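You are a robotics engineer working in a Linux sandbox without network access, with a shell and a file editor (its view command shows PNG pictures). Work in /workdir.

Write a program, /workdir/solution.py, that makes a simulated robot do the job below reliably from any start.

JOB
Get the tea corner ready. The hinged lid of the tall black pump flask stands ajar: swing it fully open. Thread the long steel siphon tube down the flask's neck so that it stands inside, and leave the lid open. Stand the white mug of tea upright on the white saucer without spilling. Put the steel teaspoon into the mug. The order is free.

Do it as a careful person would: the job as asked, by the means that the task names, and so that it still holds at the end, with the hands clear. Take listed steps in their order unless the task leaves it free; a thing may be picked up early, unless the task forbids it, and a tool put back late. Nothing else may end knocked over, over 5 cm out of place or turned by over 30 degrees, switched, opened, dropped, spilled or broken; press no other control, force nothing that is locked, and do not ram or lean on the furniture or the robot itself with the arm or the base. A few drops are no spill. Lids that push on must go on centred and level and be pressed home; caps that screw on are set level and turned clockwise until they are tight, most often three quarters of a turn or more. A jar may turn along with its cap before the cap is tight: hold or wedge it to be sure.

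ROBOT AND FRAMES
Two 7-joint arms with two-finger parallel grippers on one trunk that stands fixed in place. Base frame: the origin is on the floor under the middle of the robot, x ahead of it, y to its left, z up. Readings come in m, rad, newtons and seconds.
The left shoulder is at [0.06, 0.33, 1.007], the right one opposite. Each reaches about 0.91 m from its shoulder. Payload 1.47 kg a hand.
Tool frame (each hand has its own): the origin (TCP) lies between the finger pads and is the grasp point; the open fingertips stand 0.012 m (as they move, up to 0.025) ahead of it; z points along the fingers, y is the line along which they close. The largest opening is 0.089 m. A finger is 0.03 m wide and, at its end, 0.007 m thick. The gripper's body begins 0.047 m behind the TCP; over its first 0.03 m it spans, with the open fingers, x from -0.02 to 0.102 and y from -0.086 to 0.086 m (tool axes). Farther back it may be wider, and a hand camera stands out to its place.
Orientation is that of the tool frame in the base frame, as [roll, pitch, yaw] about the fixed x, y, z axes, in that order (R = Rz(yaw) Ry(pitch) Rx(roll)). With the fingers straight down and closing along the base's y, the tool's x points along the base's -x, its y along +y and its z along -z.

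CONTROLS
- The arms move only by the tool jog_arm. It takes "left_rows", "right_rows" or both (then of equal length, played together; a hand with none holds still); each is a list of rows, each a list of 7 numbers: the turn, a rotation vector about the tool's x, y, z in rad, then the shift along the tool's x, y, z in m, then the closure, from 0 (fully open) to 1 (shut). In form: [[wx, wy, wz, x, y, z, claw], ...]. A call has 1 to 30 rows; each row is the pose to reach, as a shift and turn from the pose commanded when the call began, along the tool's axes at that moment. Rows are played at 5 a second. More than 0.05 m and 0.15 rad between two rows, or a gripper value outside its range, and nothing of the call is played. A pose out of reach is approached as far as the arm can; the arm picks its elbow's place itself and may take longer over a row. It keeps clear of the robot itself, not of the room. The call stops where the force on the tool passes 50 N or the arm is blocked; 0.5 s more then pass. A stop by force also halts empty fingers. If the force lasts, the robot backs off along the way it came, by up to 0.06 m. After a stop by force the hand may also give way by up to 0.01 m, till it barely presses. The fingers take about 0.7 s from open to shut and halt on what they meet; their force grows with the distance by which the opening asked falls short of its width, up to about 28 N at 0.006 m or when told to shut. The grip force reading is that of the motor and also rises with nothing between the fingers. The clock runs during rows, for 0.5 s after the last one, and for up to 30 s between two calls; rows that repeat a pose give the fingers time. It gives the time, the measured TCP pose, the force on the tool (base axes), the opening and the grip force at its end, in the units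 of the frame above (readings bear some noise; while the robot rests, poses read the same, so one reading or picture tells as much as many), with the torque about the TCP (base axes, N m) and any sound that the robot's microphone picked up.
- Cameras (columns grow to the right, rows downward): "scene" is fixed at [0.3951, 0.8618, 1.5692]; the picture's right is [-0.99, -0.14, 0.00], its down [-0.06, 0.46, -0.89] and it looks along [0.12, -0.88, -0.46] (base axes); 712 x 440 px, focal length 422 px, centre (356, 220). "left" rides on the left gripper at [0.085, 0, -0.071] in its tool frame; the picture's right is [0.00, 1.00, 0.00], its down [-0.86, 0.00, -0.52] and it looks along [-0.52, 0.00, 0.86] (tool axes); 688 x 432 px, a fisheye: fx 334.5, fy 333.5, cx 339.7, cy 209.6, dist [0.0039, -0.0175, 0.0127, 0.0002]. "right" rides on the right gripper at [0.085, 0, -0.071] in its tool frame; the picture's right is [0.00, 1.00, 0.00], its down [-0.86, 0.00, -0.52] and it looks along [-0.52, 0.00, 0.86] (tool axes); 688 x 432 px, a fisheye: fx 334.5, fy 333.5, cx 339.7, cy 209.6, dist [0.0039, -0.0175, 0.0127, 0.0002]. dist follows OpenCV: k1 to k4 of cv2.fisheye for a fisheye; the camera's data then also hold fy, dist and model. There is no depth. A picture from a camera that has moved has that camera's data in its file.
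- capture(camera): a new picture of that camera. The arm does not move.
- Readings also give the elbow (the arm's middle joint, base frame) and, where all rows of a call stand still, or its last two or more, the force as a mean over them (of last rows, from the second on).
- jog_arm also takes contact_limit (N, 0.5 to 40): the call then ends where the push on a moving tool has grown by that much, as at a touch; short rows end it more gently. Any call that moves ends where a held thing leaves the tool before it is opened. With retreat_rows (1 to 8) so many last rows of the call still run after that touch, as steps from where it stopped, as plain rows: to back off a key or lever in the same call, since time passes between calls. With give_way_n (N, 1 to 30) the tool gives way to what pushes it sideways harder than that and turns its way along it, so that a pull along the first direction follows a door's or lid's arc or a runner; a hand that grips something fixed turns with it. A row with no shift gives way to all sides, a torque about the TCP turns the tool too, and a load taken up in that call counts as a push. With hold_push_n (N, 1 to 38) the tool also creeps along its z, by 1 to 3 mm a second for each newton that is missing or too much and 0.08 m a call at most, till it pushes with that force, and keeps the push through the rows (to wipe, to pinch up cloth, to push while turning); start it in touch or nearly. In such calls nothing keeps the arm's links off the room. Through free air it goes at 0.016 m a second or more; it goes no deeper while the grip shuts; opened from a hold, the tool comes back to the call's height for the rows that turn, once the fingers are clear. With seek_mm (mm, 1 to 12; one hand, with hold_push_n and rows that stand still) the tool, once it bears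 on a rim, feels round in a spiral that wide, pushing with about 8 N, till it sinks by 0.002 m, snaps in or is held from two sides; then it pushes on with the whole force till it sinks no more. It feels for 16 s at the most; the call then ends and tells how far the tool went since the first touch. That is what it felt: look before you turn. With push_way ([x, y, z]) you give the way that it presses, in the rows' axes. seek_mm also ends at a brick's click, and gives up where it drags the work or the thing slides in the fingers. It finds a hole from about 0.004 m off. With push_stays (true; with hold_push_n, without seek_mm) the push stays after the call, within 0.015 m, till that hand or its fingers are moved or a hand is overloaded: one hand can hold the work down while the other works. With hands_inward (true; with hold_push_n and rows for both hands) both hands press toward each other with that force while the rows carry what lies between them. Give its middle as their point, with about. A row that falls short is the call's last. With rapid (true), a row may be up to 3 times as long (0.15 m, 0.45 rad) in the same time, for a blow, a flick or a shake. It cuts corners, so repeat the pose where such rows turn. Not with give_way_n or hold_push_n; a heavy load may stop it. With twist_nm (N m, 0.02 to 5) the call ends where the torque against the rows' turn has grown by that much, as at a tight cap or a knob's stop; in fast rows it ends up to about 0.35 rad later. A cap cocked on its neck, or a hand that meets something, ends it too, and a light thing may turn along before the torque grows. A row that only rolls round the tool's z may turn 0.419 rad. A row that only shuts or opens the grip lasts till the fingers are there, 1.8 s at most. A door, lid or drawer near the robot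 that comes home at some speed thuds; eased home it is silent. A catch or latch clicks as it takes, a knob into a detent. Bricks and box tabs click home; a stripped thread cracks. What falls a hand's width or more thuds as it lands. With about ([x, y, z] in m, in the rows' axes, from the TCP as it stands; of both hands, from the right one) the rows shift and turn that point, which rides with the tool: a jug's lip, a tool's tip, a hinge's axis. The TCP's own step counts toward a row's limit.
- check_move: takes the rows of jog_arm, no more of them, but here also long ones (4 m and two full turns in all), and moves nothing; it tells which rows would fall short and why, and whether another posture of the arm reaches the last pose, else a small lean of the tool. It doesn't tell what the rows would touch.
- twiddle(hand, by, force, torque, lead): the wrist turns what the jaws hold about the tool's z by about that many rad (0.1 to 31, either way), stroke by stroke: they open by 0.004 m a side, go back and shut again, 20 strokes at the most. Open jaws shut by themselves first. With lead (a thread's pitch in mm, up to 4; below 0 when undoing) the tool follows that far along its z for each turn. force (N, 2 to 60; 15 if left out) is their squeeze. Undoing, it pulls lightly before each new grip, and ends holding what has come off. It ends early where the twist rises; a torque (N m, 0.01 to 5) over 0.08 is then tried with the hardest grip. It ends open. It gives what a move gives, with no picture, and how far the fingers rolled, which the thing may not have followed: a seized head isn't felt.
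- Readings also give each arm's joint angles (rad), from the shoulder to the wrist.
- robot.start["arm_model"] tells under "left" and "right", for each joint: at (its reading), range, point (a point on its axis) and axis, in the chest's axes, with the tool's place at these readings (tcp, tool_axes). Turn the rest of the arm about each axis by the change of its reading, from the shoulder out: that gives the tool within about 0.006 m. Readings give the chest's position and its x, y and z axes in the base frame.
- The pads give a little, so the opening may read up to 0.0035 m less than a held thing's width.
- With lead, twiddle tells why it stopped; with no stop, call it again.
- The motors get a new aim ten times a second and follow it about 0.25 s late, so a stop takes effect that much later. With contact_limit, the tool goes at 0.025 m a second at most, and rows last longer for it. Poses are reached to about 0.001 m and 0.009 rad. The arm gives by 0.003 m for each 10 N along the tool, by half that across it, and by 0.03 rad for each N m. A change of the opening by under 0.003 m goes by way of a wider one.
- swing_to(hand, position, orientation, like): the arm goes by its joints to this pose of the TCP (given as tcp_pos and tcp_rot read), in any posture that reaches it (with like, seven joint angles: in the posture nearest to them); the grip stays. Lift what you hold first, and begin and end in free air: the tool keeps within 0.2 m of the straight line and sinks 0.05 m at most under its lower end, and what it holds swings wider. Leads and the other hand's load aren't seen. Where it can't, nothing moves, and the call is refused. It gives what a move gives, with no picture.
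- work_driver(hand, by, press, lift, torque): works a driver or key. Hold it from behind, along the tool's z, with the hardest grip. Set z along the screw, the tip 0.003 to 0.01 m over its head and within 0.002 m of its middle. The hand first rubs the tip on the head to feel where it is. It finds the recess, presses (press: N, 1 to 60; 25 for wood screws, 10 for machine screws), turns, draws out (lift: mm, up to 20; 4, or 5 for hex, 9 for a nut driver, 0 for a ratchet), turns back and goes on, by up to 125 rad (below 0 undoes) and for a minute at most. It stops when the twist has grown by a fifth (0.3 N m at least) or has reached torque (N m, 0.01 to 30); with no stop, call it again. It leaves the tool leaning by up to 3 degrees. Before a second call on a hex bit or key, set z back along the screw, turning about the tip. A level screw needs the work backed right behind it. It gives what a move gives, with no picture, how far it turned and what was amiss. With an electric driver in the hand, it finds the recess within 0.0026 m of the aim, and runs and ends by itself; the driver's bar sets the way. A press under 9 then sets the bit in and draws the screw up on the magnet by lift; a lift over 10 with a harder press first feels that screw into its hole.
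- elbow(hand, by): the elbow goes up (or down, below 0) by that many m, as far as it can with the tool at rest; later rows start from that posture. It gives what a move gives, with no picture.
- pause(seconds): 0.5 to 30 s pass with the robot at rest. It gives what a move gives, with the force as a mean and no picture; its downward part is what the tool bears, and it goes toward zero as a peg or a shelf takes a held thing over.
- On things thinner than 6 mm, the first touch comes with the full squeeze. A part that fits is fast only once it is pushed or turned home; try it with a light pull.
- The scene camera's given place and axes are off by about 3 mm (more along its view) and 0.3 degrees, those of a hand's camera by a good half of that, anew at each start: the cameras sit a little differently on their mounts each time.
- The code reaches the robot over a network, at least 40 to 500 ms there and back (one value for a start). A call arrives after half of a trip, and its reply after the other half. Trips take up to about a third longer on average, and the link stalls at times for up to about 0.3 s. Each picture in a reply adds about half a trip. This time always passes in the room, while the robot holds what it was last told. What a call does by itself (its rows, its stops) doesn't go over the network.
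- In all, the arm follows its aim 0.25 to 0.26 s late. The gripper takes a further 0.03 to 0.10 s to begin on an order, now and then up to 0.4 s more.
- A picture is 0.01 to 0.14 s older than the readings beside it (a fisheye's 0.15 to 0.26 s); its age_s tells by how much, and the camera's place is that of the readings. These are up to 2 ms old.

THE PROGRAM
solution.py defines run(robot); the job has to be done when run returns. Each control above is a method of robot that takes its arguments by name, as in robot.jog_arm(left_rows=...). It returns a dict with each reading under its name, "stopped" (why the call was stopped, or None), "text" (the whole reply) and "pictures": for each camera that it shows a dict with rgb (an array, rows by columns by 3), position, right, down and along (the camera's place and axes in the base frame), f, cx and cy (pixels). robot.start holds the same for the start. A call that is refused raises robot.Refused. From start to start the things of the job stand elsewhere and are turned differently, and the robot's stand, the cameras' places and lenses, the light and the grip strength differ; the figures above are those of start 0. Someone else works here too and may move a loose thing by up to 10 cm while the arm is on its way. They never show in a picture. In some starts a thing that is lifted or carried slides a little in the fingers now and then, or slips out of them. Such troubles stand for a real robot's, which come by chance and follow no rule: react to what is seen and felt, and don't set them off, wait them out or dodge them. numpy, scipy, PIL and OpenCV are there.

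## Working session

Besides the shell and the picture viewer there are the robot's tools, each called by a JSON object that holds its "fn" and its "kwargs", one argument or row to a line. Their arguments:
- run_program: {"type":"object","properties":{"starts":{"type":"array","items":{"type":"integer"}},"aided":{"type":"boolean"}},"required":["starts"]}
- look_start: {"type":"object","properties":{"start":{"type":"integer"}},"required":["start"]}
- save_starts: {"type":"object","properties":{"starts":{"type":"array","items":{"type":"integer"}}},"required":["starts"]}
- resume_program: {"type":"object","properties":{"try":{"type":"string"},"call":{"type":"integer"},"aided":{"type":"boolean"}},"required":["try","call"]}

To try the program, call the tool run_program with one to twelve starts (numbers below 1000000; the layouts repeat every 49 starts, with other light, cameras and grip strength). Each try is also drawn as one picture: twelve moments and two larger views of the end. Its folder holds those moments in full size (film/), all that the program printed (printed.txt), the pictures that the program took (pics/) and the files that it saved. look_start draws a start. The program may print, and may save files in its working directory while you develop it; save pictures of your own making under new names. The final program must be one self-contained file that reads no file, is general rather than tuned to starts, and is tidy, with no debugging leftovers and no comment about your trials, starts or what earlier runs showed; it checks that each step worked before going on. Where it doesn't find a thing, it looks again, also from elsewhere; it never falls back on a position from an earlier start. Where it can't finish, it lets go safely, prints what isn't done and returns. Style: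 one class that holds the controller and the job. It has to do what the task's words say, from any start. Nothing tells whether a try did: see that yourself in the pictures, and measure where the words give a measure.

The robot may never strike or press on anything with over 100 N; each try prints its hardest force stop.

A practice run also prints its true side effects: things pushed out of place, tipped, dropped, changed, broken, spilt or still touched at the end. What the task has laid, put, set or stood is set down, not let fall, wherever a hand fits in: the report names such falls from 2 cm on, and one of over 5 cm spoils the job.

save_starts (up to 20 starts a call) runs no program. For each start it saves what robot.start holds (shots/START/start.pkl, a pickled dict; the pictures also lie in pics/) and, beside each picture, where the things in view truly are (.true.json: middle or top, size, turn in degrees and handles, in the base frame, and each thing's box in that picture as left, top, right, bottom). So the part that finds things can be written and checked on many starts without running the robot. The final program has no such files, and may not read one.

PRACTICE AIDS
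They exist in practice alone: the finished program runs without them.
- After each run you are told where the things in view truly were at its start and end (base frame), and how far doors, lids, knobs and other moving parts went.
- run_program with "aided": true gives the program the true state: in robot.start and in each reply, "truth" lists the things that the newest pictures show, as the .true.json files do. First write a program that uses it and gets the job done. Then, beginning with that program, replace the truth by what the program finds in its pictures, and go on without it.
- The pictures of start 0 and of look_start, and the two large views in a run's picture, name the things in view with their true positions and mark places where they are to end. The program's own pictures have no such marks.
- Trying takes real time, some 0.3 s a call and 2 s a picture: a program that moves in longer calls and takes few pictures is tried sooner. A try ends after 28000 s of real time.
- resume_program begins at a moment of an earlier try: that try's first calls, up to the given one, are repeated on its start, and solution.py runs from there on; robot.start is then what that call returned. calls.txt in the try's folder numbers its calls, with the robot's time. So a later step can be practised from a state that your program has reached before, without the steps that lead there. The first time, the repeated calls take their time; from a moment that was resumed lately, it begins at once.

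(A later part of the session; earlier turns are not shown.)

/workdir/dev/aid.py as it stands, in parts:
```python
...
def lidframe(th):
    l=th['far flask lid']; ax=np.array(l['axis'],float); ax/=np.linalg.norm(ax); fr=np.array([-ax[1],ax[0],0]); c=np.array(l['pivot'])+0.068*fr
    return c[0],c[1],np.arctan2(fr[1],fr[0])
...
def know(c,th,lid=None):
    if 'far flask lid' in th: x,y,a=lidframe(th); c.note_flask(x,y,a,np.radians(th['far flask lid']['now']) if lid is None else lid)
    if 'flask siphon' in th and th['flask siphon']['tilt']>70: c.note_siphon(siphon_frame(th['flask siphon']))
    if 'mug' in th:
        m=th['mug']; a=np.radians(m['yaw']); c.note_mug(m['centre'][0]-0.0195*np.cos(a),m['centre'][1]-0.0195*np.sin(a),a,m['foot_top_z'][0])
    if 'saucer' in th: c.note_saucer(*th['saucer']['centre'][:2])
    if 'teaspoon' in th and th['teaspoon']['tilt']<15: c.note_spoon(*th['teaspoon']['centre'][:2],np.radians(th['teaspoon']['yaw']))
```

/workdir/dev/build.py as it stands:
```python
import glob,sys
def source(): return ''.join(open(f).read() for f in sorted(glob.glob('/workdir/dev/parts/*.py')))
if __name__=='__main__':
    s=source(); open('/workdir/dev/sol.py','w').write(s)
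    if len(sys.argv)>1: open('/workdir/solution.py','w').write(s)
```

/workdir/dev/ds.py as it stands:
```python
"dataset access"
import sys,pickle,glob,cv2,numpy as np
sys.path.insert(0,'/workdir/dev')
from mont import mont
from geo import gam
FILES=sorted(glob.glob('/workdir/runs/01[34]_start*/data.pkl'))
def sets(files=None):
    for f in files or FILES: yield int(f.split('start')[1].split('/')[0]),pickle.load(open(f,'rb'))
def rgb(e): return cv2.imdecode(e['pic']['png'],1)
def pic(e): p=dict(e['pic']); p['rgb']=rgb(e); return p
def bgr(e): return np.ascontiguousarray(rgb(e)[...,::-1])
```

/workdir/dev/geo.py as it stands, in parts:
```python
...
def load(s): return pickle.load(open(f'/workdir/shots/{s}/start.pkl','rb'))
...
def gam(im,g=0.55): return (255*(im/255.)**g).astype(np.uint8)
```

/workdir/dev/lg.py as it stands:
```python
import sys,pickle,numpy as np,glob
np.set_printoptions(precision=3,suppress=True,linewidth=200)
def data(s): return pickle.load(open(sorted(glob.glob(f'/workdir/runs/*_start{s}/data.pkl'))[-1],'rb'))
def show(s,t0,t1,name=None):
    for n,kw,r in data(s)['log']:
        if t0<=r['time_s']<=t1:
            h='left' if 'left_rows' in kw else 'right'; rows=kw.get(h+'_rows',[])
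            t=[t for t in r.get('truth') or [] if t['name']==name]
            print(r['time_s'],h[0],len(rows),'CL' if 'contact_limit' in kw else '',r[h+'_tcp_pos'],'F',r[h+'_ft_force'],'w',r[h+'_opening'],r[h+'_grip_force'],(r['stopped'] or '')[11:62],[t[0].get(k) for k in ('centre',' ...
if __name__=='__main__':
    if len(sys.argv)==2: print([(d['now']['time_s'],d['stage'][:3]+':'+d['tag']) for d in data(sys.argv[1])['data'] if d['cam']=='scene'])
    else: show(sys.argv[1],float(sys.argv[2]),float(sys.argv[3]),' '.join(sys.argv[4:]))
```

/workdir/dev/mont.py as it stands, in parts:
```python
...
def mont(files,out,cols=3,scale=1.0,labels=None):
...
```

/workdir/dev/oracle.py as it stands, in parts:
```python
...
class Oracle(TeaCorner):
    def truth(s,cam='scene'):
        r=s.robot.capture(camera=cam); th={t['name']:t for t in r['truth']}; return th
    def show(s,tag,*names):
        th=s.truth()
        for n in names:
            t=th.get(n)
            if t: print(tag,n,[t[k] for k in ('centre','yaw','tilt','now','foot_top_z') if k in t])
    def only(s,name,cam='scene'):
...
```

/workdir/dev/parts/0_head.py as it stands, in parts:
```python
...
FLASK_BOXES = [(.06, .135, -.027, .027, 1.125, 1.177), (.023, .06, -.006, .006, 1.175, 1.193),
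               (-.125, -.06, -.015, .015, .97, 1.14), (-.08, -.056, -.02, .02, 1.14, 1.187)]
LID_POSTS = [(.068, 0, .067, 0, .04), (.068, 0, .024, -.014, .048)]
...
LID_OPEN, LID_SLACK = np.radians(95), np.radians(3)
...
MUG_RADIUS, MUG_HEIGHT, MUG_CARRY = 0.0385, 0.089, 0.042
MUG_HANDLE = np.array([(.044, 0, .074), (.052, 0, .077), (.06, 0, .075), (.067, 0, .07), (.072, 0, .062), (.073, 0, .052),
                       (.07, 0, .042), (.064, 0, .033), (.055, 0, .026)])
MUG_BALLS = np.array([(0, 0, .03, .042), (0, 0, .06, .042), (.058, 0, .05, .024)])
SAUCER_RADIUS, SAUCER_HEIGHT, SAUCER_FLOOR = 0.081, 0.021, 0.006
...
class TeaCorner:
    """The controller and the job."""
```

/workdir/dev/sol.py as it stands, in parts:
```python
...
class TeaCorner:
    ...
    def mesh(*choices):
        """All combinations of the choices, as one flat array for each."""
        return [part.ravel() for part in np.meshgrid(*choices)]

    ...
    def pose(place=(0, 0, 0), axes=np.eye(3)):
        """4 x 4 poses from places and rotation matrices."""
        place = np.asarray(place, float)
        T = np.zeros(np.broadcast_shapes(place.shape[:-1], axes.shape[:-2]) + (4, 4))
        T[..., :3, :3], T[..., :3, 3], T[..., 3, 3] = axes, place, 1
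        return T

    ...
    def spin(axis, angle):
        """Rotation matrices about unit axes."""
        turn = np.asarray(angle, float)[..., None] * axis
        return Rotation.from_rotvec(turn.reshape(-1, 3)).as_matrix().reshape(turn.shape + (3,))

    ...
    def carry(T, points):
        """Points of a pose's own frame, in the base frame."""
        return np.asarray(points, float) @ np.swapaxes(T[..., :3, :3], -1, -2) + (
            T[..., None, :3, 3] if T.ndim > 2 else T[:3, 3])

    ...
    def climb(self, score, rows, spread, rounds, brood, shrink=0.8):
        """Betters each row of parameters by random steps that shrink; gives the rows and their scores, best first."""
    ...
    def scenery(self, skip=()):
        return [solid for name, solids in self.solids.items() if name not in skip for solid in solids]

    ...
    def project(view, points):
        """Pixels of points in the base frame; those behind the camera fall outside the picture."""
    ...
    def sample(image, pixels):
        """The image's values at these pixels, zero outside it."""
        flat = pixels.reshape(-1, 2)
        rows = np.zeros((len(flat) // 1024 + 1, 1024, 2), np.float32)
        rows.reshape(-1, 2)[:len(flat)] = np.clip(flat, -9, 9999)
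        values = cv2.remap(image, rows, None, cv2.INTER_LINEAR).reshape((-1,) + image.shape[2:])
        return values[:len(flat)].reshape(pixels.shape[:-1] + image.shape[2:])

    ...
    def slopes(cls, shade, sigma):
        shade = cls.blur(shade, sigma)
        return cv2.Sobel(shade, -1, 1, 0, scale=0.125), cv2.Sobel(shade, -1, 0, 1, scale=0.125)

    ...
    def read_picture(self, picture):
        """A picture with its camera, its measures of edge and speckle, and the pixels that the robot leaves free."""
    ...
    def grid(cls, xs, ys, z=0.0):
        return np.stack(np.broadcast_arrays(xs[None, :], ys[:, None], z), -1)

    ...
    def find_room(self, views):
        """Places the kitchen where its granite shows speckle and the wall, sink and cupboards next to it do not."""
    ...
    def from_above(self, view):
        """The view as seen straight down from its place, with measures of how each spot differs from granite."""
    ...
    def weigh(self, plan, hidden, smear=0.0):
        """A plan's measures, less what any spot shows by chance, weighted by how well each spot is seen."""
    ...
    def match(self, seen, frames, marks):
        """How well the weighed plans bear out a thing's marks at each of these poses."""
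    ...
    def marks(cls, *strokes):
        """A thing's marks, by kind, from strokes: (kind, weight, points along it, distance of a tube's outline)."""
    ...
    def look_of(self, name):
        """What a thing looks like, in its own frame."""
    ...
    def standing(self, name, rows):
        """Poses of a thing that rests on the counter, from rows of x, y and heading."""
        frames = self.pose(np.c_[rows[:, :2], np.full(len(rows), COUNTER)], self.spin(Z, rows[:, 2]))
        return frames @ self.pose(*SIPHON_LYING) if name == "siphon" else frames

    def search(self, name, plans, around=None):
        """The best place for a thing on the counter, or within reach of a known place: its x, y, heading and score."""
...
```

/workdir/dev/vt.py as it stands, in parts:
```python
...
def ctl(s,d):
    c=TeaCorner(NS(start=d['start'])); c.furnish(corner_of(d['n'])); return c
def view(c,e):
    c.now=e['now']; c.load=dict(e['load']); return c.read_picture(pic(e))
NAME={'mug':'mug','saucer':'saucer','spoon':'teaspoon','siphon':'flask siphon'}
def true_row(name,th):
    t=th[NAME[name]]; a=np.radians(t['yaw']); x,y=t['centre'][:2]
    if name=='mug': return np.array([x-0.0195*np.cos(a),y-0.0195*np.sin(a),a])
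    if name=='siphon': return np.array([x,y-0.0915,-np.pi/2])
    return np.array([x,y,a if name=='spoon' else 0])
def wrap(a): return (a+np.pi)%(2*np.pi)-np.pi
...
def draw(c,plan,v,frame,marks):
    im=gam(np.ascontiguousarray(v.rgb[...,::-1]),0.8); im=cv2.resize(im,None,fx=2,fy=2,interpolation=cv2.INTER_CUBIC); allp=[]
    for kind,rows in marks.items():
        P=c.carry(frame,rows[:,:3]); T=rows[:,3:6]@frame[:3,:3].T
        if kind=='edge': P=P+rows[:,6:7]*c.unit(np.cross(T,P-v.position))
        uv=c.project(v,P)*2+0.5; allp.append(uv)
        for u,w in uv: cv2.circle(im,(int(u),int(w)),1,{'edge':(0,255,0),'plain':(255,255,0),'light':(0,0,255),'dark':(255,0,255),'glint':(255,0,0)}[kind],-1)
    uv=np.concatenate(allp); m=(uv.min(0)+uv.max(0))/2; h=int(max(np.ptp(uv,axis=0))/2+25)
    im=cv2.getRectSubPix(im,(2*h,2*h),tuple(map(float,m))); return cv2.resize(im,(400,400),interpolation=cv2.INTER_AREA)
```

View /workdir/view/m.png

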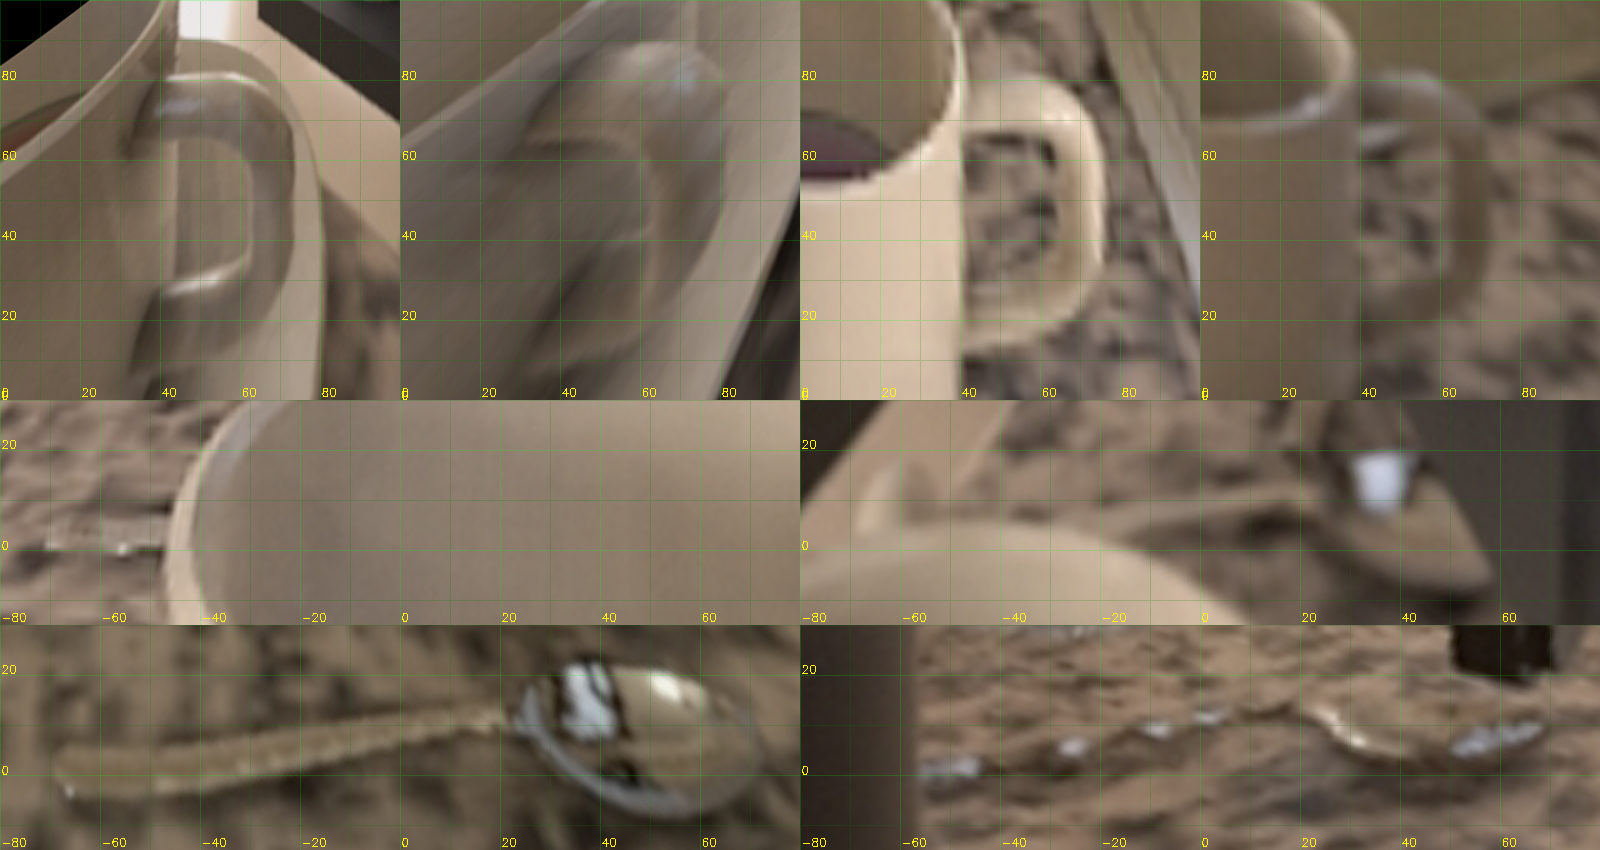

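```bash
cd /workdir && cat > /tmp/edit.py <<'EOF'
import re
p='/workdir/dev/parts/0_head.py'; s=open(p).read()
i=s.index("MUG_HANDLE"); j=s.index("MUG_BALLS")
s=s[:i]+"""MUG_HANDLE = np.array([(.044, 0, .074), (.053, 0, .074), (.061, 0, .071), (.067, 0, .063), (.069, 0, .052),
                       (.069, 0, .042), (.066, 0, .032), (.059, 0, .025), (.05, 0, .021)])
"""+s[j:]
open(p,'w').write(s)
EOF
python3 /tmp/edit.py; python3 dev/build.py
cat > dev/fitw.py <<'EOF'
"fits stroke weights: fitw.py name rounds"
from vt import *
from scipy.optimize import minimize
import os,multiprocessing as mp
ring,line=TeaCorner.ring,np.linspace
hx=line(-.066,.018,16); handle=np.c_[hx,0*hx,np.interp(hx,(-.068,-.045,0,.02),(.001,.002,.01,.012))]
bowl=lambda k,n: ring(np.array([.022,.014,0])*k,.008,n)+.047*X
tube=line(-.04*Z,-.206*Z,20)
CAND={
'mug':[("edge",1.0,ring(.038,.088,40)),("edge",.4,ring(.0345,.088,24)),("light",.3,ring(.0365,.089,20)),("edge",.4,line(.015*Z,.08*Z,8),.0375),
 ("plain",.3,ring(.028,.085,12)),("edge",.5,MUG_HANDLE,.006),("plain",.15,MUG_HANDLE),("light",.15,MUG_HANDLE),("edge",0,MUG_HANDLE),
 ("plain",0,ring(.03,.015,12)),("plain",0,ring(.03,.05,12)),("dark",0,ring(.015,.045,6)),("edge",0,ring(.034,.048,16)),("edge",0,ring(.037,.004,20)),("light",0,ring(.03,.015,12)),("plain",0,ring(.0365,.089,20))],
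'saucer':[("edge",1.0,ring(.0805,.0195,48)),("plain",.4,ring(.07,.018,16)),("plain",.2,ring(.035,.008,8)),("light",.4,ring(.073,.019,16)),("plain",-.2,ring(.092,.019,16)),("light",0,ring(.087,.019,16))],
'spoon':[("edge",.7,handle[:8],.0038),("edge",.7,handle[8:],.0025),("edge",.4,handle),("edge",.6,bowl(1,20)),("glint",.4,[(.04,0,.005),(.055,0,.005)]),
 ("plain",0,handle),("light",0,handle),("edge",0,handle,.009),("plain",0,np.r_[handle[::2]+.011*Y,handle[::2]-.011*Y]),("dark",0,np.r_[handle[::2]+.006*Y,handle[::2]-.006*Y]),
 ("plain",0,bowl(.5,8)),("light",0,bowl(.5,8)),("dark",0,bowl(1.25,12)),("edge",0,line((-.11,0,0),(-.078,0,0),6),.003),("glint",0,handle[::3]),("glint",0,bowl(2.2,10)),("edge",0,line((.075,0,0),(.11,0,0),6),.003),("edge",0,line((.03,0,.005),(.065,0,.005),6),.003)],
'siphon':[("edge",1.2,tube,.004),("edge",.3,tube),("plain",.2,tube[::2]),("dark",.6,ring(.016,.002,8)),("dark",.2,line(.008*Z,.024*Z,3)),("edge",.4,ring(.0235,.005,16)),("edge",.4,ring(.0235,-.016,16)),("edge",.2,line(-.004*Z,.004*Z,3),.0235),
 ("edge",0,ring(.0235,-.005,16)),("edge",0,ring(.0235,-.011,16)),("plain",0,ring(.012,.002,8)),("dark",0,ring(.032,0,12)),("dark",0,ring(.021,0,12)),("dark",0,ring(.012,-.021,6)),("light",0,ring(.0235,-.0135,12)),("edge",0,tube,.011),("edge",0,line(-.216*Z,-.235*Z,4),.004),("dark",0,line(.04*Z,.06*Z,4)),("light",0,tube[::2])]}
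def strokes(name,w): return [(s[0],x,*s[2:]) for s,x in zip(CAND[name],w) if abs(x)>1e-3]
def usable(name,c,e,first):
    if e['cam']=='scene' or NAME[name] not in e['th']: return None
    t=e['th'][NAME[name]]
    if NAME[name] not in e['seen'] or len(e['load'][e['cam']]) and name!='saucer': return None
    if name=='siphon' and np.linalg.norm(np.subtract(t['centre'],first[NAME[name]]['centre']))>0.002: return None
    if name!='siphon' and (t['tilt']>2 or t['foot_top_z'][0]>0.903): return None
    tr=true_row(name,e['th']); p=e['pic']; m=c.carry(c.standing(name,tr[None])[0],{'siphon':[(0,0,0),(0,0,-.15)],'spoon':[(-.06,0,0),(.05,0,0)],'mug':[(0,0,.089),(.06,0,.05)],'saucer':[(0,0,0)]}[name])
    r=m-p['position']; uv=geo.project(p,m); dist=np.linalg.norm(r,axis=1).max()
    return tr if dist<0.46 and (np.abs(uv[:,0]-340)<280).all() and (uv[:,1]>15).all() and (uv[:,1]<400).all() and r[0,2]<-0.45*dist else None
def mine(args):
    f,name,w=args; out=[]
    for s,d in sets([f]):
        c=ctl(s,d); c.look_of=lambda n: c.marks(*strokes(n,w)); first=d['data'][2]['th']
        for e in d['data']:
            tr=usable(name,c,e,first)
            if tr is None: continue
            know(c,e['th'])
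            if e['th']['flask siphon']['tilt']<70: c.solids.pop('siphon',None)
            if name!='spoon': c.solids.pop('spoon',None)
            plan=c.from_above(view(c,e)); seen=[c.weigh(plan,c.scenery(["counter","walls","cabinet","tap",name]))]
            pos=c.climb(lambda r: c.match(seen,c.standing(name,r),c.look_of(name))-50*np.maximum(np.linalg.norm(r[:,:2]-tr[:2],axis=1)-0.005,0)-5*np.maximum(abs(r[:,2]-tr[2])-0.08,0),np.tile(tr,(4,1)),(.002,.002,.03*(name!='saucer')),10,16)[0][:1]
            vis=c.sample(seen[0][1]['edge'][...,2].copy(),c.project(plan,c.carry(c.standing(name,pos)[0],c.look_of(name)['edge'][:,:3]))).mean()
            if vis<0.35: continue
            row,sc=c.search(name,[plan]); neg=c.rivals[0]
            near=c.climb(lambda r: c.match(seen,c.standing(name,r),c.look_of(name)),pos+c.rng.normal(0,1,(12,3))*(.01,.01,(name!='saucer')*(1.5 if name=='mug' else .1)),(.002,.002,.03*(name!='saucer')),5,8)[0]
            neg=np.r_[neg,near]; neg=neg[(np.linalg.norm(neg[:,:2]-tr[:2],axis=1)>0.009)|(np.abs(wrap(neg[:,2]-tr[2]))>0.25)]
            rows=np.r_[pos,neg]; F=np.array([c.match(seen,c.standing(name,rows),c.marks((k[0],1,*k[2:]))) for k in CAND[name]]).T
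            ok=np.linalg.norm(row[:2]-tr[:2])<0.009 and abs(wrap(row[2]-tr[2]))<0.25
            out.append(dict(s=s,tag=e['tag'],F=F,ok=ok,err=row-tr,vis=vis,far=np.linalg.norm(rows[:,:2]-tr[:2],axis=1)>0.03))
    return out
def fit(pool,w0,l1=0.004):
    def loss(w):
        L=0;g=0
        for o in pool:
            sc=np.r_[o['F']@w,0]*6; p=np.exp(sc-sc.max()); p/=p.sum(); L+=-np.log(p[0]+1e-12); g=g+6*(p[:-1]@o['F']-o['F'][0])
        a=np.sqrt(w*w+1e-4)
        return L/len(pool)+0.004*w@w+l1*a.sum(),g/len(pool)+0.008*w+l1*w/a
    return minimize(loss,w0,jac=True,method='L-BFGS-B').x
if __name__=='__main__':
    name=sys.argv[1]; w=np.array([k[1] for k in CAND[name]],float); pool=[]
    for it in range(int(sys.argv[2])):
        with mp.Pool(2) as P: new=sum(P.map(mine,[(f,name,w) for f in FILES],1),[])
        pos=np.array([o['F'][0]@w for o in new]); neg=np.array([(o['F'][1:]@w).max(initial=-9) for o in new]); far=np.array([(o['F']@w)[o['far']].max(initial=-9) for o in new])
        print(name,len(new),'ok',sum(o['ok'] for o in new),'pos',np.percentile(pos,[0,10,50]),'far',np.percentile(far,[50,90,100]),'margin',np.percentile(pos-neg,[0,10,50]),[(o['s'],o['tag'][:7]) for o in new if not o['ok']][:10])
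        pool+=new; w=fit(pool,w); print(' w',np.round(w,2).tolist())
    E=np.array([o['err'] for o in new if o['ok']]); print('err mm/deg sd',E[:,:2].std(0)*1000,np.degrees(wrap(E[:,2])).std(),'mean',E[:,:2].mean(0)*1000,np.degrees(wrap(E[:,2])).mean())
    pickle.dump((pool,w),open(f'/tmp/fit_{name}.pkl','wb'))
EOF
time (dev/py dev/fitw.py spoon 3; dev/py dev/fitw.py mug 3)
```

```text
spoon 38 ok 27 pos [0.21  0.484 1.177] far [0.725 1.201 1.276] margin [-1.044 -0.535  0.198] [(110, 'let_go'), (146, 'survey'), (161, 'check_m'), (205, 'check_m'), (234, 'survey'), (234, 'check_m'), (234, 'let_go'), (269, 'check_m'), (269, 'let_go'), (295, 'check_m')]
 w [0.53, 1.17, -0.97, 2.35, 0.04, -0.29, 0.36, 0.0, -1.24, 1.68, 0.06, 0.31, 1.89, -0.04, 0.13, -0.07, -0.0, -0.44]
spoon 39 ok 29 pos [0.572 1.261 2.331] far [1.478 1.911 2.076] margin [-1.061 -0.134  0.787] [(70, 'survey'), (131, 'check_s'), (172, 'survey'), (205, 'check_m'), (234, 'let_go'), (269, 'check_m'), (269, 'let_go'), (56, 'let_go'), (67, 'let_go'), (93, 'survey')]
 w [0.56, 1.59, -0.52, 2.81, 0.28, 0.08, 0.5, -0.49, -0.21, 2.05, -0.31, 0.18, 1.35, -0.36, 0.41, -1.44, -0.36, -0.02]
spoon 38 ok 37 pos [1.235 1.792 2.911] far [1.391 2.006 2.207] margin [-0.218  0.351  1.109] [(205, 'check_m')]
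 w [0.45, 1.74, -0.5, 3.14, 0.4, 0.0, 0.57, -0.58, -0.45, 2.01, -0.0, 0.11, 1.06, -0.11, 0.35, -1.46, -0.44, -0.18]
err mm/deg sd [2.097 2.673] 1.0160239458255367 mean [0.134 0.233] -0.25098061597035887
mug 19 ok 15 pos [0.404 0.619 0.963] far [0.387 0.496 0.527] margin [-0.098 -0.053  0.129] [(131, 'check_m'), (146, 'check_m'), (269, 'check_m'), (56, 'check_m')]
 w [2.89, 0.78, 0.92, -0.16, -0.45, 2.19, 0.09, 0.54, -0.1, 0.25, 0.82, 0.01, -0.08, 0.24, -0.3, -0.55]
mug 19 ok 15 pos [1.492 1.848 2.628] far [1.017 1.348 1.852] margin [-0.724 -0.147  0.759] [(3, 'check_m'), (131, 'check_m'), (146, 'check_m'), (269, 'check_m')]
 w [2.46, 0.65, 0.38, 0.0, -0.04, 2.33, 0.41, 0.4, 0.64, 0.51, 0.42, 0.37, 0.26, 0.4, 0.27, -0.73]
mug 19 ok 17 pos [1.485 1.559 2.547] far [0.826 1.105 1.531] margin [-0.737  0.07   0.758] [(131, 'check_m'), (146, 'check_m')]
 w [2.24, 0.69, 0.54, -0.01, 0.23, 2.4, 0.52, 0.38, 0.72, 0.3, 0.67, 0.38, 0.44, 0.02, 0.2, -1.24]
err mm/deg sd [1.927 2.133] 1.4100643095381924 mean [-0.484 -0.311] 0.12336215563869005
real	2m53.664s
user	5m16.693s
sys	0m9.529s
```

```bash
cd /workdir && cat > dev/fitf.py <<'EOF'
"fits the flask's outline sizes"
from vt import *
import multiprocessing as mp
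ring=TeaCorner.ring
P0=dict(r0=.068,r1=.071,z1=.92,r2=.071,b0=1.105,rb=.072,b1=1.125,rc=.068,rr=.066,zr=1.175,
 sx0=.06,sw0=.027,sz0=1.128,sz1=1.175,sx1=.135,sw1=.014,sz2=1.135,sz3=1.17,sxm=.115,swm=.02,
 hx=-.113,hz0=.985,hz1=1.12,hr=.007,hw=.009,
 lc=.068,lr0=.066,lz0=0,lr1=.066,lz1=.028,lr2=.05,lz2=.042,lr3=.03,lz3=.047,pr=.022,pz=-.014,
 bx0=.12,bw0=.03,bz0=.005,bz1=.035,bx1=.198,bw1=.016,bz2=.008,bz3=.014,bxm=.16,bwm=.024,bzm=.028,bzn=.005)
def pairs(*pts): return np.array([(x,s*y,z) for x,y,z in pts for s in(-1,1)])
def parts(p):
    p=NS(**p); st=lambda *rz: np.concatenate([ring(r,z,20) for r,z in rz]); r=p.hr
    bar=lambda x0,z0,x1,z1: pairs(*[(x+dx,p.hw*w,z+dz) for x,z in((x0,z0),(x1,z1)) for dx,dz,w in((r,0,.7),(-r,0,.7),(0,r,.7),(0,-r,.7))])
    body=[(1,bar(-.07,p.hz0,p.hx+.005,p.hz0)),(1,bar(p.hx,p.hz0+.005,p.hx,p.hz1-.005)),(1,bar(-.07,p.hz1,p.hx+.005,p.hz1)),
      (1,st((p.r0,.901),(p.r1,p.z1),((p.r1+p.r2)/2,1.01),(p.r2,p.b0))),(0,st((p.rb,p.b0),(p.rb,p.b1))),(1,st((p.rc,p.b1),(p.rr,p.zr))),
      (1,pairs((p.sx0,p.sw0,p.sz0),(p.sx0,p.sw0,p.sz1),(p.sx1,p.sw1,p.sz2),(p.sx1,p.sw1,p.sz3),(p.sxm,p.swm,p.sz1),(p.sxm,p.swm,p.sz0)))]
    lid=[st((p.lr0,p.lz0),(p.lr1,p.lz1),(p.lr2,p.lz2),(p.lr3,p.lz3))+p.lc*X,st((p.pr,0),(p.pr,p.pz))+p.lc*X,
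      pairs((p.bx0,p.bw0,p.bz0),(p.bx0,p.bw0,p.bz1),(p.bx1,p.bw1,p.bz2),(p.bx1,p.bw1,p.bz3),(p.bxm,p.bwm,p.bzm),(p.bxm,p.bwm,p.bzn))]
    return body,lid
def mask(c,v,row,pp):
    F=c.pose((row[0],row[1],0),c.spin(Z,row[2])); H=F@c.pose(HINGE,c.spin(-Y,row[3])); body,lid=pp
    L=[(k,c.carry(F,q)) for k,q in body]+[(1,c.carry(H,q)) for q in lid]
    uv=np.int32(np.round(c.project(v,np.concatenate([q for k,q in L]))*8)); m=np.zeros(v.shade.shape,np.uint8); i=0
    for k,q in L: cv2.fillConvexPoly(m,cv2.convexHull(uv[i:i+len(q)]),k,8,3); i+=len(q)
    return m
def flux(c,v):
    gx,gy=c.slopes(v.shade,1.0); n=np.sqrt(gx*gx+gy*gy+0.06**2)
    return (cv2.Sobel(gx/n,-1,1,0,scale=.125)+cv2.Sobel(gy/n,-1,0,1,scale=.125))*v.free
def frow(th): return np.array([*lidframe(th),np.radians(th['far flask lid']['now'])])
def val(c,v,row,pp): m=mask(c,v,row,pp); return cv2.mean(v.E,m)[0]*cv2.countNonZero(m)
if __name__=='__main__':
    V=[]
    for s,d in sets():
        c=ctl(s,d)
        for e in d['data']:
            if e['tag']=='find_flask' and e['cam']!='scene': v=view(c,e); v.E=flux(c,v); v.row=frow(e['th']); v.true=v.row.copy(); v.s=s; V.append(v)
    p=dict(P0); rng=np.random.default_rng(0)
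    tot=lambda p: (lambda pp: np.mean([val(c,v,v.row,pp) for v in V]))(parts(p))-2e4*sum((p[k]-P0[k])**2 for k in p)
    for it in range(4):
        best=tot(p)
        for step in (.003,.0012):
            for k in p:
                for sg in (1,-1):
                    while True:
                        q=dict(p); q[k]+=sg*step; t=tot(q)
                        if t>best: p,best=q,t
                        else: break
        pp=parts(p)
        for v in V: v.row=c.climb(lambda R: np.array([val(c,v,r,pp) for r in R]),v.true[None],(.002,.002,.02,.015),10,10)[0][0]
        E=np.array([v.row-v.true for v in V])*(1000,1000,57.3,57.3); print(it,best,len(V),'mean',E.mean(0),'sd',E.std(0),'max',abs(E).max(0))
    print({k:round(x,4) for k,x in p.items()}); pickle.dump(p,open('/tmp/flaskp.pkl','wb'))
    ims=[]
    for v in V[:24:2]:
        im=gam(np.uint8(v.rgb[...,::-1]),.6).copy(); m=mask(c,v,v.row,pp); im[(m>0)&(cv2.erode(m,np.ones((3,3)))==0)]=(0,255,0)
        u,w=c.project(v,[*v.row[:2],1.15]); ims.append(cv2.getRectSubPix(im,(380,380),(float(u),float(w))))
    mont(ims,'/workdir/view/m.png',4,1)
EOF
time dev/py dev/fitf.py
```

```text
0 741.1770148494126 30 mean [ 0.082  0.568 -0.033  0.008] sd [2.469 1.975 1.045 0.607] max [7.005 5.138 2.733 1.427]
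1 901.4871479372038 30 mean [ 0.121  0.608  0.086 -0.073] sd [2.339 1.901 0.805 0.84 ] max [5.502 5.375 1.774 2.8  ]
2 913.7077091958006 30 mean [ 0.514  0.693 -0.039 -0.185] sd [2.226 1.866 0.942 0.595] max [4.502 5.453 2.663 1.813]
3 918.6490878259577 30 mean [ 0.888  0.431 -0.013 -0.244] sd [2.201 1.975 0.723 0.801] max [4.594 5.716 1.698 1.931]
{'r0': 0.071, 'r1': 0.0692, 'z1': 0.92, 'r2': 0.0662, 'b0': 1.1116, 'rb': 0.072, 'b1': 1.1298, 'rc': 0.0668, 'rr': 0.0636, 'zr': 1.1762, 'sx0': 0.06, 'sw0': 0.0252, 'sz0': 1.14, 'sz1': 1.1744, 'sx1': 0.1302, 'sw1': 0.011, 'sz2': 1.1362, 'sz3': 1.1706, 'sxm': 0.1114, 'swm': 0.0176, 'hx': -0.098, 'hz0': 1.0012, 'hz1': 1.1182, 'hr': 0.004, 'hw': 0.006, 'lc': 0.0686, 'lr0': 0.063, 'lz0': 0, 'lr1': 0.063, 'lz1': 0.0274, 'lr2': 0.0506, 'lz2': 0.039, 'lr3': 0.0318, 'lz3': 0.0434, 'pr': 0.0214, 'pz': -0.008, 'bx0': 0.12, 'bw0': 0.027, 'bz0': 0.0044, 'bz1': 0.0302, 'bx1': 0.1938, 'bw1': 0.0142, 'bz2': 0.005, 'bz3': 0.005, 'bxm': 0.1522, 'bwm': 0.021, 'bzm': 0.019, 'bzn': 0.0062}
real	0m32.098s
user	0m30.004s
sys	0m1.042s
```

View /workdir/view/m.png

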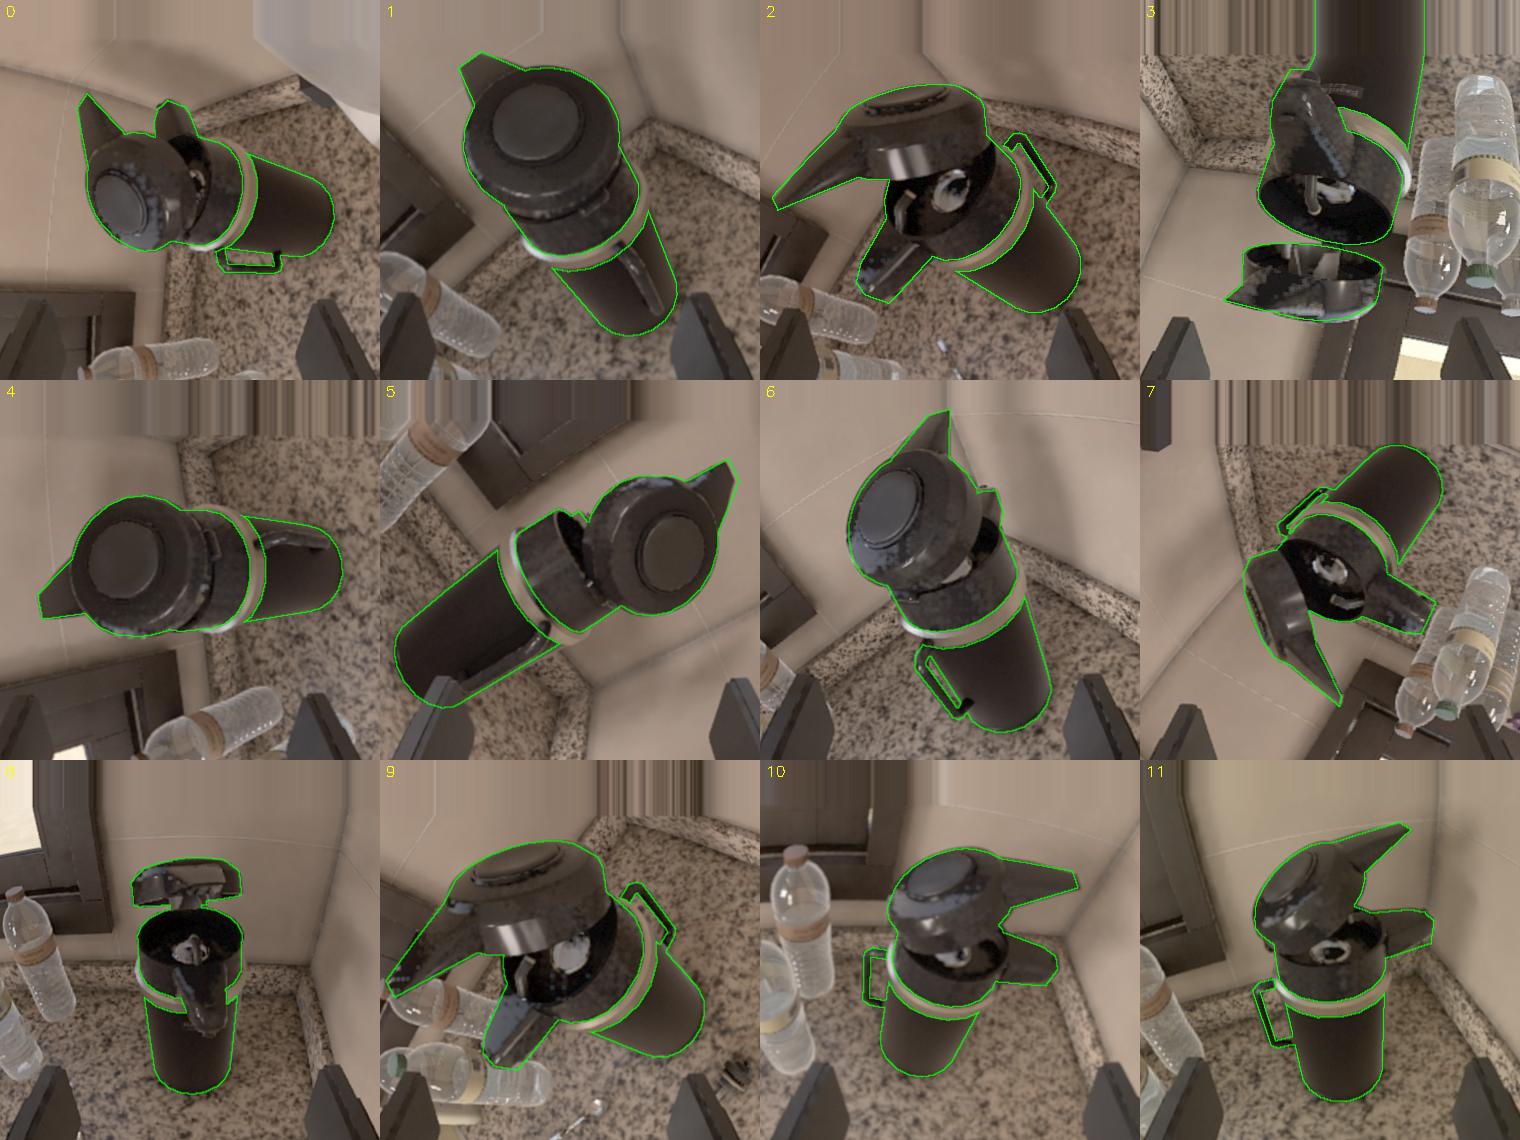

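```bash
cd /workdir && cat > dev/parts/2c_flask.py <<'EOF'

    # ---------------------------------------------------------------- finding the flask

    def flask_shapes(self):
        """The convex parts of the flask, from the farthest to the nearest: (whether it is black, its corners)."""
        turned = [np.concatenate([self.ring(*ring, 20) for ring in rings]) for rings in FLASK_RINGS]
        mirrored = [np.r_[half, np.multiply(half, (1, -1, 1))] for half in FLASK_HALVES]
        return mirrored[:3] + turned[:3] + mirrored[3:] + [part + 0.0686 * X for part in turned[3:]]

    def darkness(self, view, smear):
        """A measure whose sum is highest over a dark patch that a lighter ground surrounds."""
        gx, gy = self.slopes(view.shade, smear)
        size = np.sqrt(gx * gx + gy * gy + (0.06 / smear) ** 2)
        outflow = cv2.Sobel(gx / size, -1, 1, 0, scale=0.125) + cv2.Sobel(gy / size, -1, 0, 1, scale=0.125)
        usual = np.median(view.shade[view.free > 0])
        dark = np.clip((usual - DARK[0] - view.shade) / 0.3, -1, 1)
        distance = np.linalg.norm(self.corner + (0.3, 0.3, 1.1) - view.position)
        return view, (outflow + dark * np.float32(DARK[1] * max(distance, 0.3) / view.f)) * view.free

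    def flask_match(self, seen, rows, parts=range(10)):
        """How well the views bear out the flask's outline for rows of x, y, heading and lid angle."""
        frames, shapes = self.pose(rows[:, :3] * (1, 1, 0), self.spin(Z, rows[:, 2])), self.flask_shapes()
        lids = frames @ self.pose(HINGE, self.spin(-Y, rows[:, 3]))
        corners, total = [self.carry(lids if k > 6 else frames, shapes[k]) for k in parts], np.zeros(len(rows))
        for view, evidence in seen:
            outlines = [np.clip(self.project(view, points), -900, 1500) for points in corners]
            low = np.clip(np.min([part.min(1) for part in outlines], 0), 0, evidence.shape[::-1]).astype(int)
            high = np.clip(np.max([part.max(1) for part in outlines], 0) + 2, 0, evidence.shape[::-1]).astype(int)
            outlines = [np.int32(np.round(8 * (part - low[:, None]))) for part in outlines]
            for n in np.flatnonzero((high > low).all(1)):
                patch = evidence[low[n, 1]:high[n, 1], low[n, 0]:high[n, 0]]
                mask = np.zeros(patch.shape, np.uint8)
                for k, outline in zip(parts, outlines):
                    cv2.fillConvexPoly(mask, cv2.convexHull(outline[n]), int(k != 4), cv2.LINE_8, 3)
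                total[n] += cv2.mean(patch, mask)[0] * cv2.countNonZero(mask)
        return total

    def search_flask(self, views):
        """The flask's x, y, heading and lid angle that fit these views best, and their score."""
        rough, sharp = ([self.darkness(view, smear) for view in views] for smear in (2.5, 1.0))
        places = self.grid(np.arange(0.05, 0.5, 0.015), np.arange(0.05, 0.72, 0.015)).reshape(-1, 3) + self.corner
        rows = np.c_[places, np.zeros(len(places))]
        rows = rows[np.argsort(-self.flask_match(rough, rows, (3, 4, 5)))[:8]]
        rows, values = self.climb(lambda rows: self.flask_match(rough, rows, (3, 4, 5)), rows, (.012, .012, 0, 0), 6, 6)
        rows = rows[np.sort(np.unique(np.round(rows / 0.03), axis=0, return_index=True)[1])[:3]]
        place, heading, lid = self.mesh(np.arange(len(rows)), np.arange(24) * np.pi / 12, (0.6, 1.1, LID_OPEN))
        rows = np.c_[rows[place, :2], heading, lid]
        rows = rows[np.argsort(-self.flask_match(rough, rows))[:10]]
        rows = self.climb(lambda rows: self.flask_match(rough, rows), rows, (.007, .007, .12, .15), 7, 8)[0]
        rows, values = self.climb(lambda rows: self.flask_match(sharp, rows), rows[:4], (.004, .004, .05, .05), 10, 12)
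        self.rivals = rows, values
        return rows[0], values[0]
EOF
cat > /tmp/edit.py <<'EOF'
p='/workdir/dev/parts/0_head.py'; s=open(p).read()
s=s.replace("HINGE =",'''# Their outlines: (radius, z) of body, steel band, collar, lid and plunger; half the corners of handle, spout and beak.
FLASK_RINGS = [[(.071, .901), (.069, .92), (.0677, 1.01), (.0662, 1.1116)], [(.072, 1.1116), (.072, 1.13)],
               [(.0668, 1.13), (.0636, 1.1762)], [(.063, 0), (.063, .0274), (.0506, .039), (.032, .0434)],
               [(.0214, 0), (.0214, -.008)]]
FLASK_HALVES = [[(x, .0045, z) for x in xs for z in zs] for xs, zs in
                [((-.066, -.097), (.997, 1.005)), ((-.094, -.102), (1.002, 1.117)), ((-.066, -.097), (1.114, 1.122))]]
FLASK_HALVES += [[(x, y, z) for x, y, zs in sections for z in zs] for sections in
                 [[(.06, .025, (1.14, 1.1744)), (.1114, .0176, (1.14, 1.1744)), (.13, .011, (1.136, 1.1706))],
                  [(.12, .027, (.0044, .03)), (.152, .021, (.006, .019)), (.194, .014, (.005,))]]]
DARK = [0.5, 25]
HINGE =''').replace("(-.125, -.06, -.015, .015, .97, 1.14)","(-.107, -.06, -.011, .011, .99, 1.13)")
open(p,'w').write(s)
EOF
python3 /tmp/edit.py; python3 dev/build.py
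cat > /tmp/v10.py <<'EOF'
from vt import *
from fitf import frow
import sol,multiprocessing as mp
def one(a):
    n,dark=a; sol.DARK[:]=dark
    st=geo.load(n); c=TeaCorner(NS(start=st)); V=[c.read_picture(p) for p in st['pictures'].values()]; c.find_room(V); t0=time.time()
    row,val=c.search_flask(V); e=row-frow(truth(n)); e[2]=wrap(e[2]); return n,e*(1000,1000,57.3,57.3),val,time.time()-t0
for dark in eval(sys.argv[1]):
    with mp.Pool(2) as P: R=P.map(one,[(n,dark) for n in range(49)],1)
    E=np.array([r[1] for r in R]); bad=(np.abs(E)>(15,15,10,10)).any(1)
    print(dark,'sd',E[~bad].std(0),'val',np.percentile([r[2] for r in R],[0,10,50]),'t',R[0][3],[(r[0],r[1].round().astype(int).tolist(),int(r[2])) for r,b in zip(R,bad) if b])
EOF
time dev/py /tmp/v10.py "[(0.5,25),(0.5,8),(0.5,0)]"
```

```text
(0.5, 25) sd [3.365 3.39  2.932 2.808] val [1116.099 1338.829 1641.344] t 0.7444195747375488 []
(0.5, 8) sd [3.075 3.388 2.858 2.754] val [ 717.093  923.231 1091.683] t 0.9147071838378906 [(45, [5, -6, 0, 11], 781)]
(0.5, 0) sd [3.216 3.496 3.056 3.   ] val [530.437 693.717 829.134] t 0.7910780906677246 []
real	1m50.391s
user	3m10.505s
sys	0m19.638s
```

```bash
cd /workdir && cat > /tmp/v11.py <<'EOF'
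from vt import *
from fitf import frow
import sol,multiprocessing as mp
def one(a):
    f,dark=a; sol.DARK[:]=dark; out=[]
    for s,d in sets([f]):
        c=ctl(s,d); D=d['data']
        for i,e in enumerate(D):
            if e['tag'] in('find_flask','check_flask') and e['cam']=='scene':
                vs,vh=view(c,e),view(c,D[i+1]); tr=frow(D[i+1]['th'])
                for kind,V in (('hand',[vh]),('scene',[vs])) if e['tag']=='find_flask' else (('cscene',[vs]),('cboth',[vs,vh])):
                    row,val=c.search_flask(V); er=row-tr; er[2]=wrap(er[2]); sc=sum(v.f/np.linalg.norm(v.position-[*row[:2],1.1]) for v in V)
                    sharp=[c.darkness(v,1.0) for v in V]; loc=c.climb(lambda r:c.flask_match(sharp,r),tr[None],(.003,.003,.02,.02),6,10)[1][0]
                    out.append((kind,s,e['stage'][:3],er*(1000,1000,57.3,57.3),val/sc,loc/val))
    return out
for dark in eval(sys.argv[1]):
    with mp.Pool(2) as P: A=sum(P.map(one,[(f,dark) for f in FILES],1),[])
    for kind in ('hand','scene','cscene','cboth'):
        R=[r for r in A if r[0]==kind]; E=np.array([r[3] for r in R]); bad=(np.abs(E)>(15,15,10,10)).any(1)
        print(dark,kind,len(R),'sd',E[~bad].std(0).round(1),'val',np.percentile([r[4] for r in R],[0,10,50]).round(2),'loc',np.percentile([r[5] for r in R],[0,10]).round(2),[(r[1],r[2],r[3].round().astype(int).tolist(),round(r[4],2),round(r[5],2)) for r,b in zip(R,bad) if b][:6])
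EOF
time dev/py /tmp/v11.py "[(0.5,20),(0.5,5)]"
```

```text
(0.5, 20) hand 30 sd [2.4 2.  1.  1. ] val [1.37 1.49 1.79] loc [0.96 0.98] [(70, 'lid', [3, 0, 9, -17], np.float64(1.55), np.float64(1.18))]
(0.5, 20) scene 30 sd [3.1 8.2 1.4 1.1] val [1.33 1.5  2.07] loc [0.52 0.63] [(70, 'lid', [2, -19, 0, 0], np.float64(2.28), np.float64(0.94)), (70, 'lid', [2, -18, 1, 0], np.float64(2.26), np.float64(0.94)), (110, 'lid', [-3, -4, -2, -21], np.float64(1.96), np.float64(0.99)), (146, 'lid', [20, -46, 0, 0], np.float64(2.23), np.float64(0.62)), (146, 'lid', [20, -47, 2, 0], np.float64(2.16), np.float64(0.56)), (146, 'lid', [19, -49, 2, -1], np.float64(2.3), np.float64(0.63))]
(0.5, 20) cscene 27 sd [3.2 7.7 1.1 1.4] val [0.82 1.37 1.89] loc [0.5  0.68] [(70, 'lid', [1, -18, 0, 0], np.float64(2.17), np.float64(0.93)), (70, 'sip', [0, -18, 0, -1], np.float64(1.8), np.float64(0.84)), (146, 'lid', [20, -46, 1, 0], np.float64(2.11), np.float64(0.59)), (146, 'lid', [-94, 100, 56, -3], np.float64(0.82), np.float64(1.0)), (146, 'sip', [19, -46, 0, -1], np.float64(1.7), np.float64(0.5)), (234, 'lid', [5, -38, -2, 4], np.float64(1.91), np.float64(0.69))]
(0.5, 20) cboth 27 sd [3.  3.5 2.4 1.2] val [0.56 0.72 1.09] loc [0.94 0.97] [(70, 'sip', [-1, -17, -5, -1], np.float64(0.71), np.float64(0.94)), (146, 'sip', [12, -35, 2, -2], np.float64(0.74), np.float64(1.0)), (234, 'sip', [3, -35, 0, -11], np.float64(0.87), np.float64(1.23)), (56, 'sip', [14, -36, 3, 12], np.float64(0.81), np.float64(0.99)), (93, 'sip', [1, -16, -3, 2], np.float64(0.56), np.float64(0.99))]
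(0.5, 5) hand 30 sd [2.4 2.  1.1 1. ] val [0.94 1.04 1.25] loc [0.95 0.98] [(70, 'lid', [3, 0, 13, -19], np.float64(1.02), np.float64(1.23))]
(0.5, 5) scene 30 sd [3.3 7.8 1.5 2.1] val [1.03 1.12 1.4 ] loc [0.4  0.51] [(70, 'lid', [2, -20, 2, -1], np.float64(1.67), np.float64(0.92)), (70, 'lid', [2, -18, 1, 0], np.float64(1.68), np.float64(0.92)), (110, 'lid', [-3, -4, -2, -17], np.float64(1.33), np.float64(0.99)), (131, 'lid', [0, -15, 1, 1], np.float64(1.43), np.float64(0.94)), (146, 'lid', [20, -47, 2, 0], np.float64(1.63), np.float64(0.51)), (146, 'lid', [20, -48, 2, 0], np.float64(1.6), np.float64(0.45))]
(0.5, 5) cscene 27 sd [3.1 6.9 1.7 1.2] val [0.45 1.04 1.3 ] loc [0.37 0.55] [(70, 'lid', [1, -18, 0, 0], np.float64(1.57), np.float64(0.92)), (70, 'sip', [0, -18, -1, -1], np.float64(1.33), np.float64(0.8)), (146, 'lid', [19, -44, 5, 0], np.float64(1.55), np.float64(0.47)), (146, 'lid', [-83, 95, 62, 0], np.float64(0.45), np.float64(1.19)), (146, 'sip', [20, -47, 0, -1], np.float64(1.26), np.float64(0.37)), (234, 'lid', [3, -39, -3, 4], np.float64(1.28), np.float64(0.56))]
(0.5, 5) cboth 27 sd [2.6 4.4 2.8 1. ] val [0.39 0.51 0.73] loc [0.93 0.96] [(146, 'lid', [6, -13, 12, 1], np.float64(0.55), np.float64(1.07)), (146, 'sip', [4, 2, 12, 0], np.float64(0.5), np.float64(0.97)), (234, 'sip', [-1, -18, 7, -6], np.float64(0.55), np.float64(1.3)), (56, 'sip', [14, -36, 3, 11], np.float64(0.53), np.float64(0.98))]
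real	0m54.645s
user	1m39.709s
sys	0m2.917s
```

```bash
cd /workdir && dev/py dev/lg.py 161 108 135 pump flask | cut -c1-170; ls runs/014_start161/pics | grep png | tr '\n' ' ' | cut -c1-900; cat > /tmp/v12.py <<'EOF'
from vt import *
for s,d in sets(['/workdir/runs/014_start161/data.pkl']):
    ims=[];lab=[]
    for e in d['data']:
        if e['stage']=='siphon' and e['tag'] in('check_flask','let_go','done_siphon'):
            im=gam(bgr(e),0.7)
            if e['cam']=='scene': x,y,a=lidframe(e['th']); u,v=geo.project(e['pic'],[x,y,1.2]); im=cv2.resize(cv2.getRectSubPix(im,(229,144),(float(u),float(v))),(688,432),interpolation=cv2.INTER_CUBIC)
            ims.append(im); lab.append(f"{e['tag']} {e['now']['time_s']}")
    mont(ims,'/workdir/view/m.png',2,0.8,lab)
EOF
dev/py /tmp/v12.py
```

```text
108.4 r 20  [0.4749, -0.1172, 1.2041] F [-0.4, 0.5, 0.5] w 0.0464 27.6  [[0.72, -0.293, 1.046], 29.0, 0] 
113.3 r 20  [0.5452, -0.2799, 1.3347] F [-0.1, 0.0, -0.2] w 0.0464 28.1  [[0.72, -0.293, 1.046], 29.0, 0] 
119.8 r 23 CL [0.6223, -0.3085, 1.2726] F [-0.8, 0.1, 0.0] w 0.0464 27.2  [[0.72, -0.293, 1.046], 29.0, 0] 
125.3 r 23 CL [0.6893, -0.2952, 1.1961] F [-0.7, -1.2, 0.9] w 0.0464 28.0  [[0.72, -0.293, 1.046], 29.0, 0] 
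126.7 r 2  [0.6894, -0.2927, 1.1964] F [0.1, 2.2, 3.1] w 0.0548 0.1  [[0.72, -0.293, 1.046], 29.0, 0] 
128.4 r 4  [0.6487, -0.3092, 1.1968] F [3.1, 0.8, 4.8] w 0.0548 0.0  [[0.699, -0.349, 1.047], -16.0, 1] 
132.8 r 2  [0.6504, -0.3067, 1.198] F [0.9, 2.1, 3.3] w 0.0884 0.1  [[0.692, -0.346, 1.046], -5.0, 0] 
000_left.png 000_right.png 000_scene.png 001_scene.png 003_left.png 007_left.png 009_scene.png 011_left.png 023_scene.png 024_right.png 031_scene.png 032_right.png 033_scene.png 036_right.png 042_scene.png 043_right.png 054_scene.png 055_right.png 062_scene.png 063_right.png 064_scene.png 067_right.png 071_scene.png 072_left.png 078_scene.png 079_left.png 083_scene.png 084_left.png 087_scene.png 088_left.png 095_scene.png 098_scene.png 099_left.png 106_scene.png 107_scene.png 110_left.png 
```

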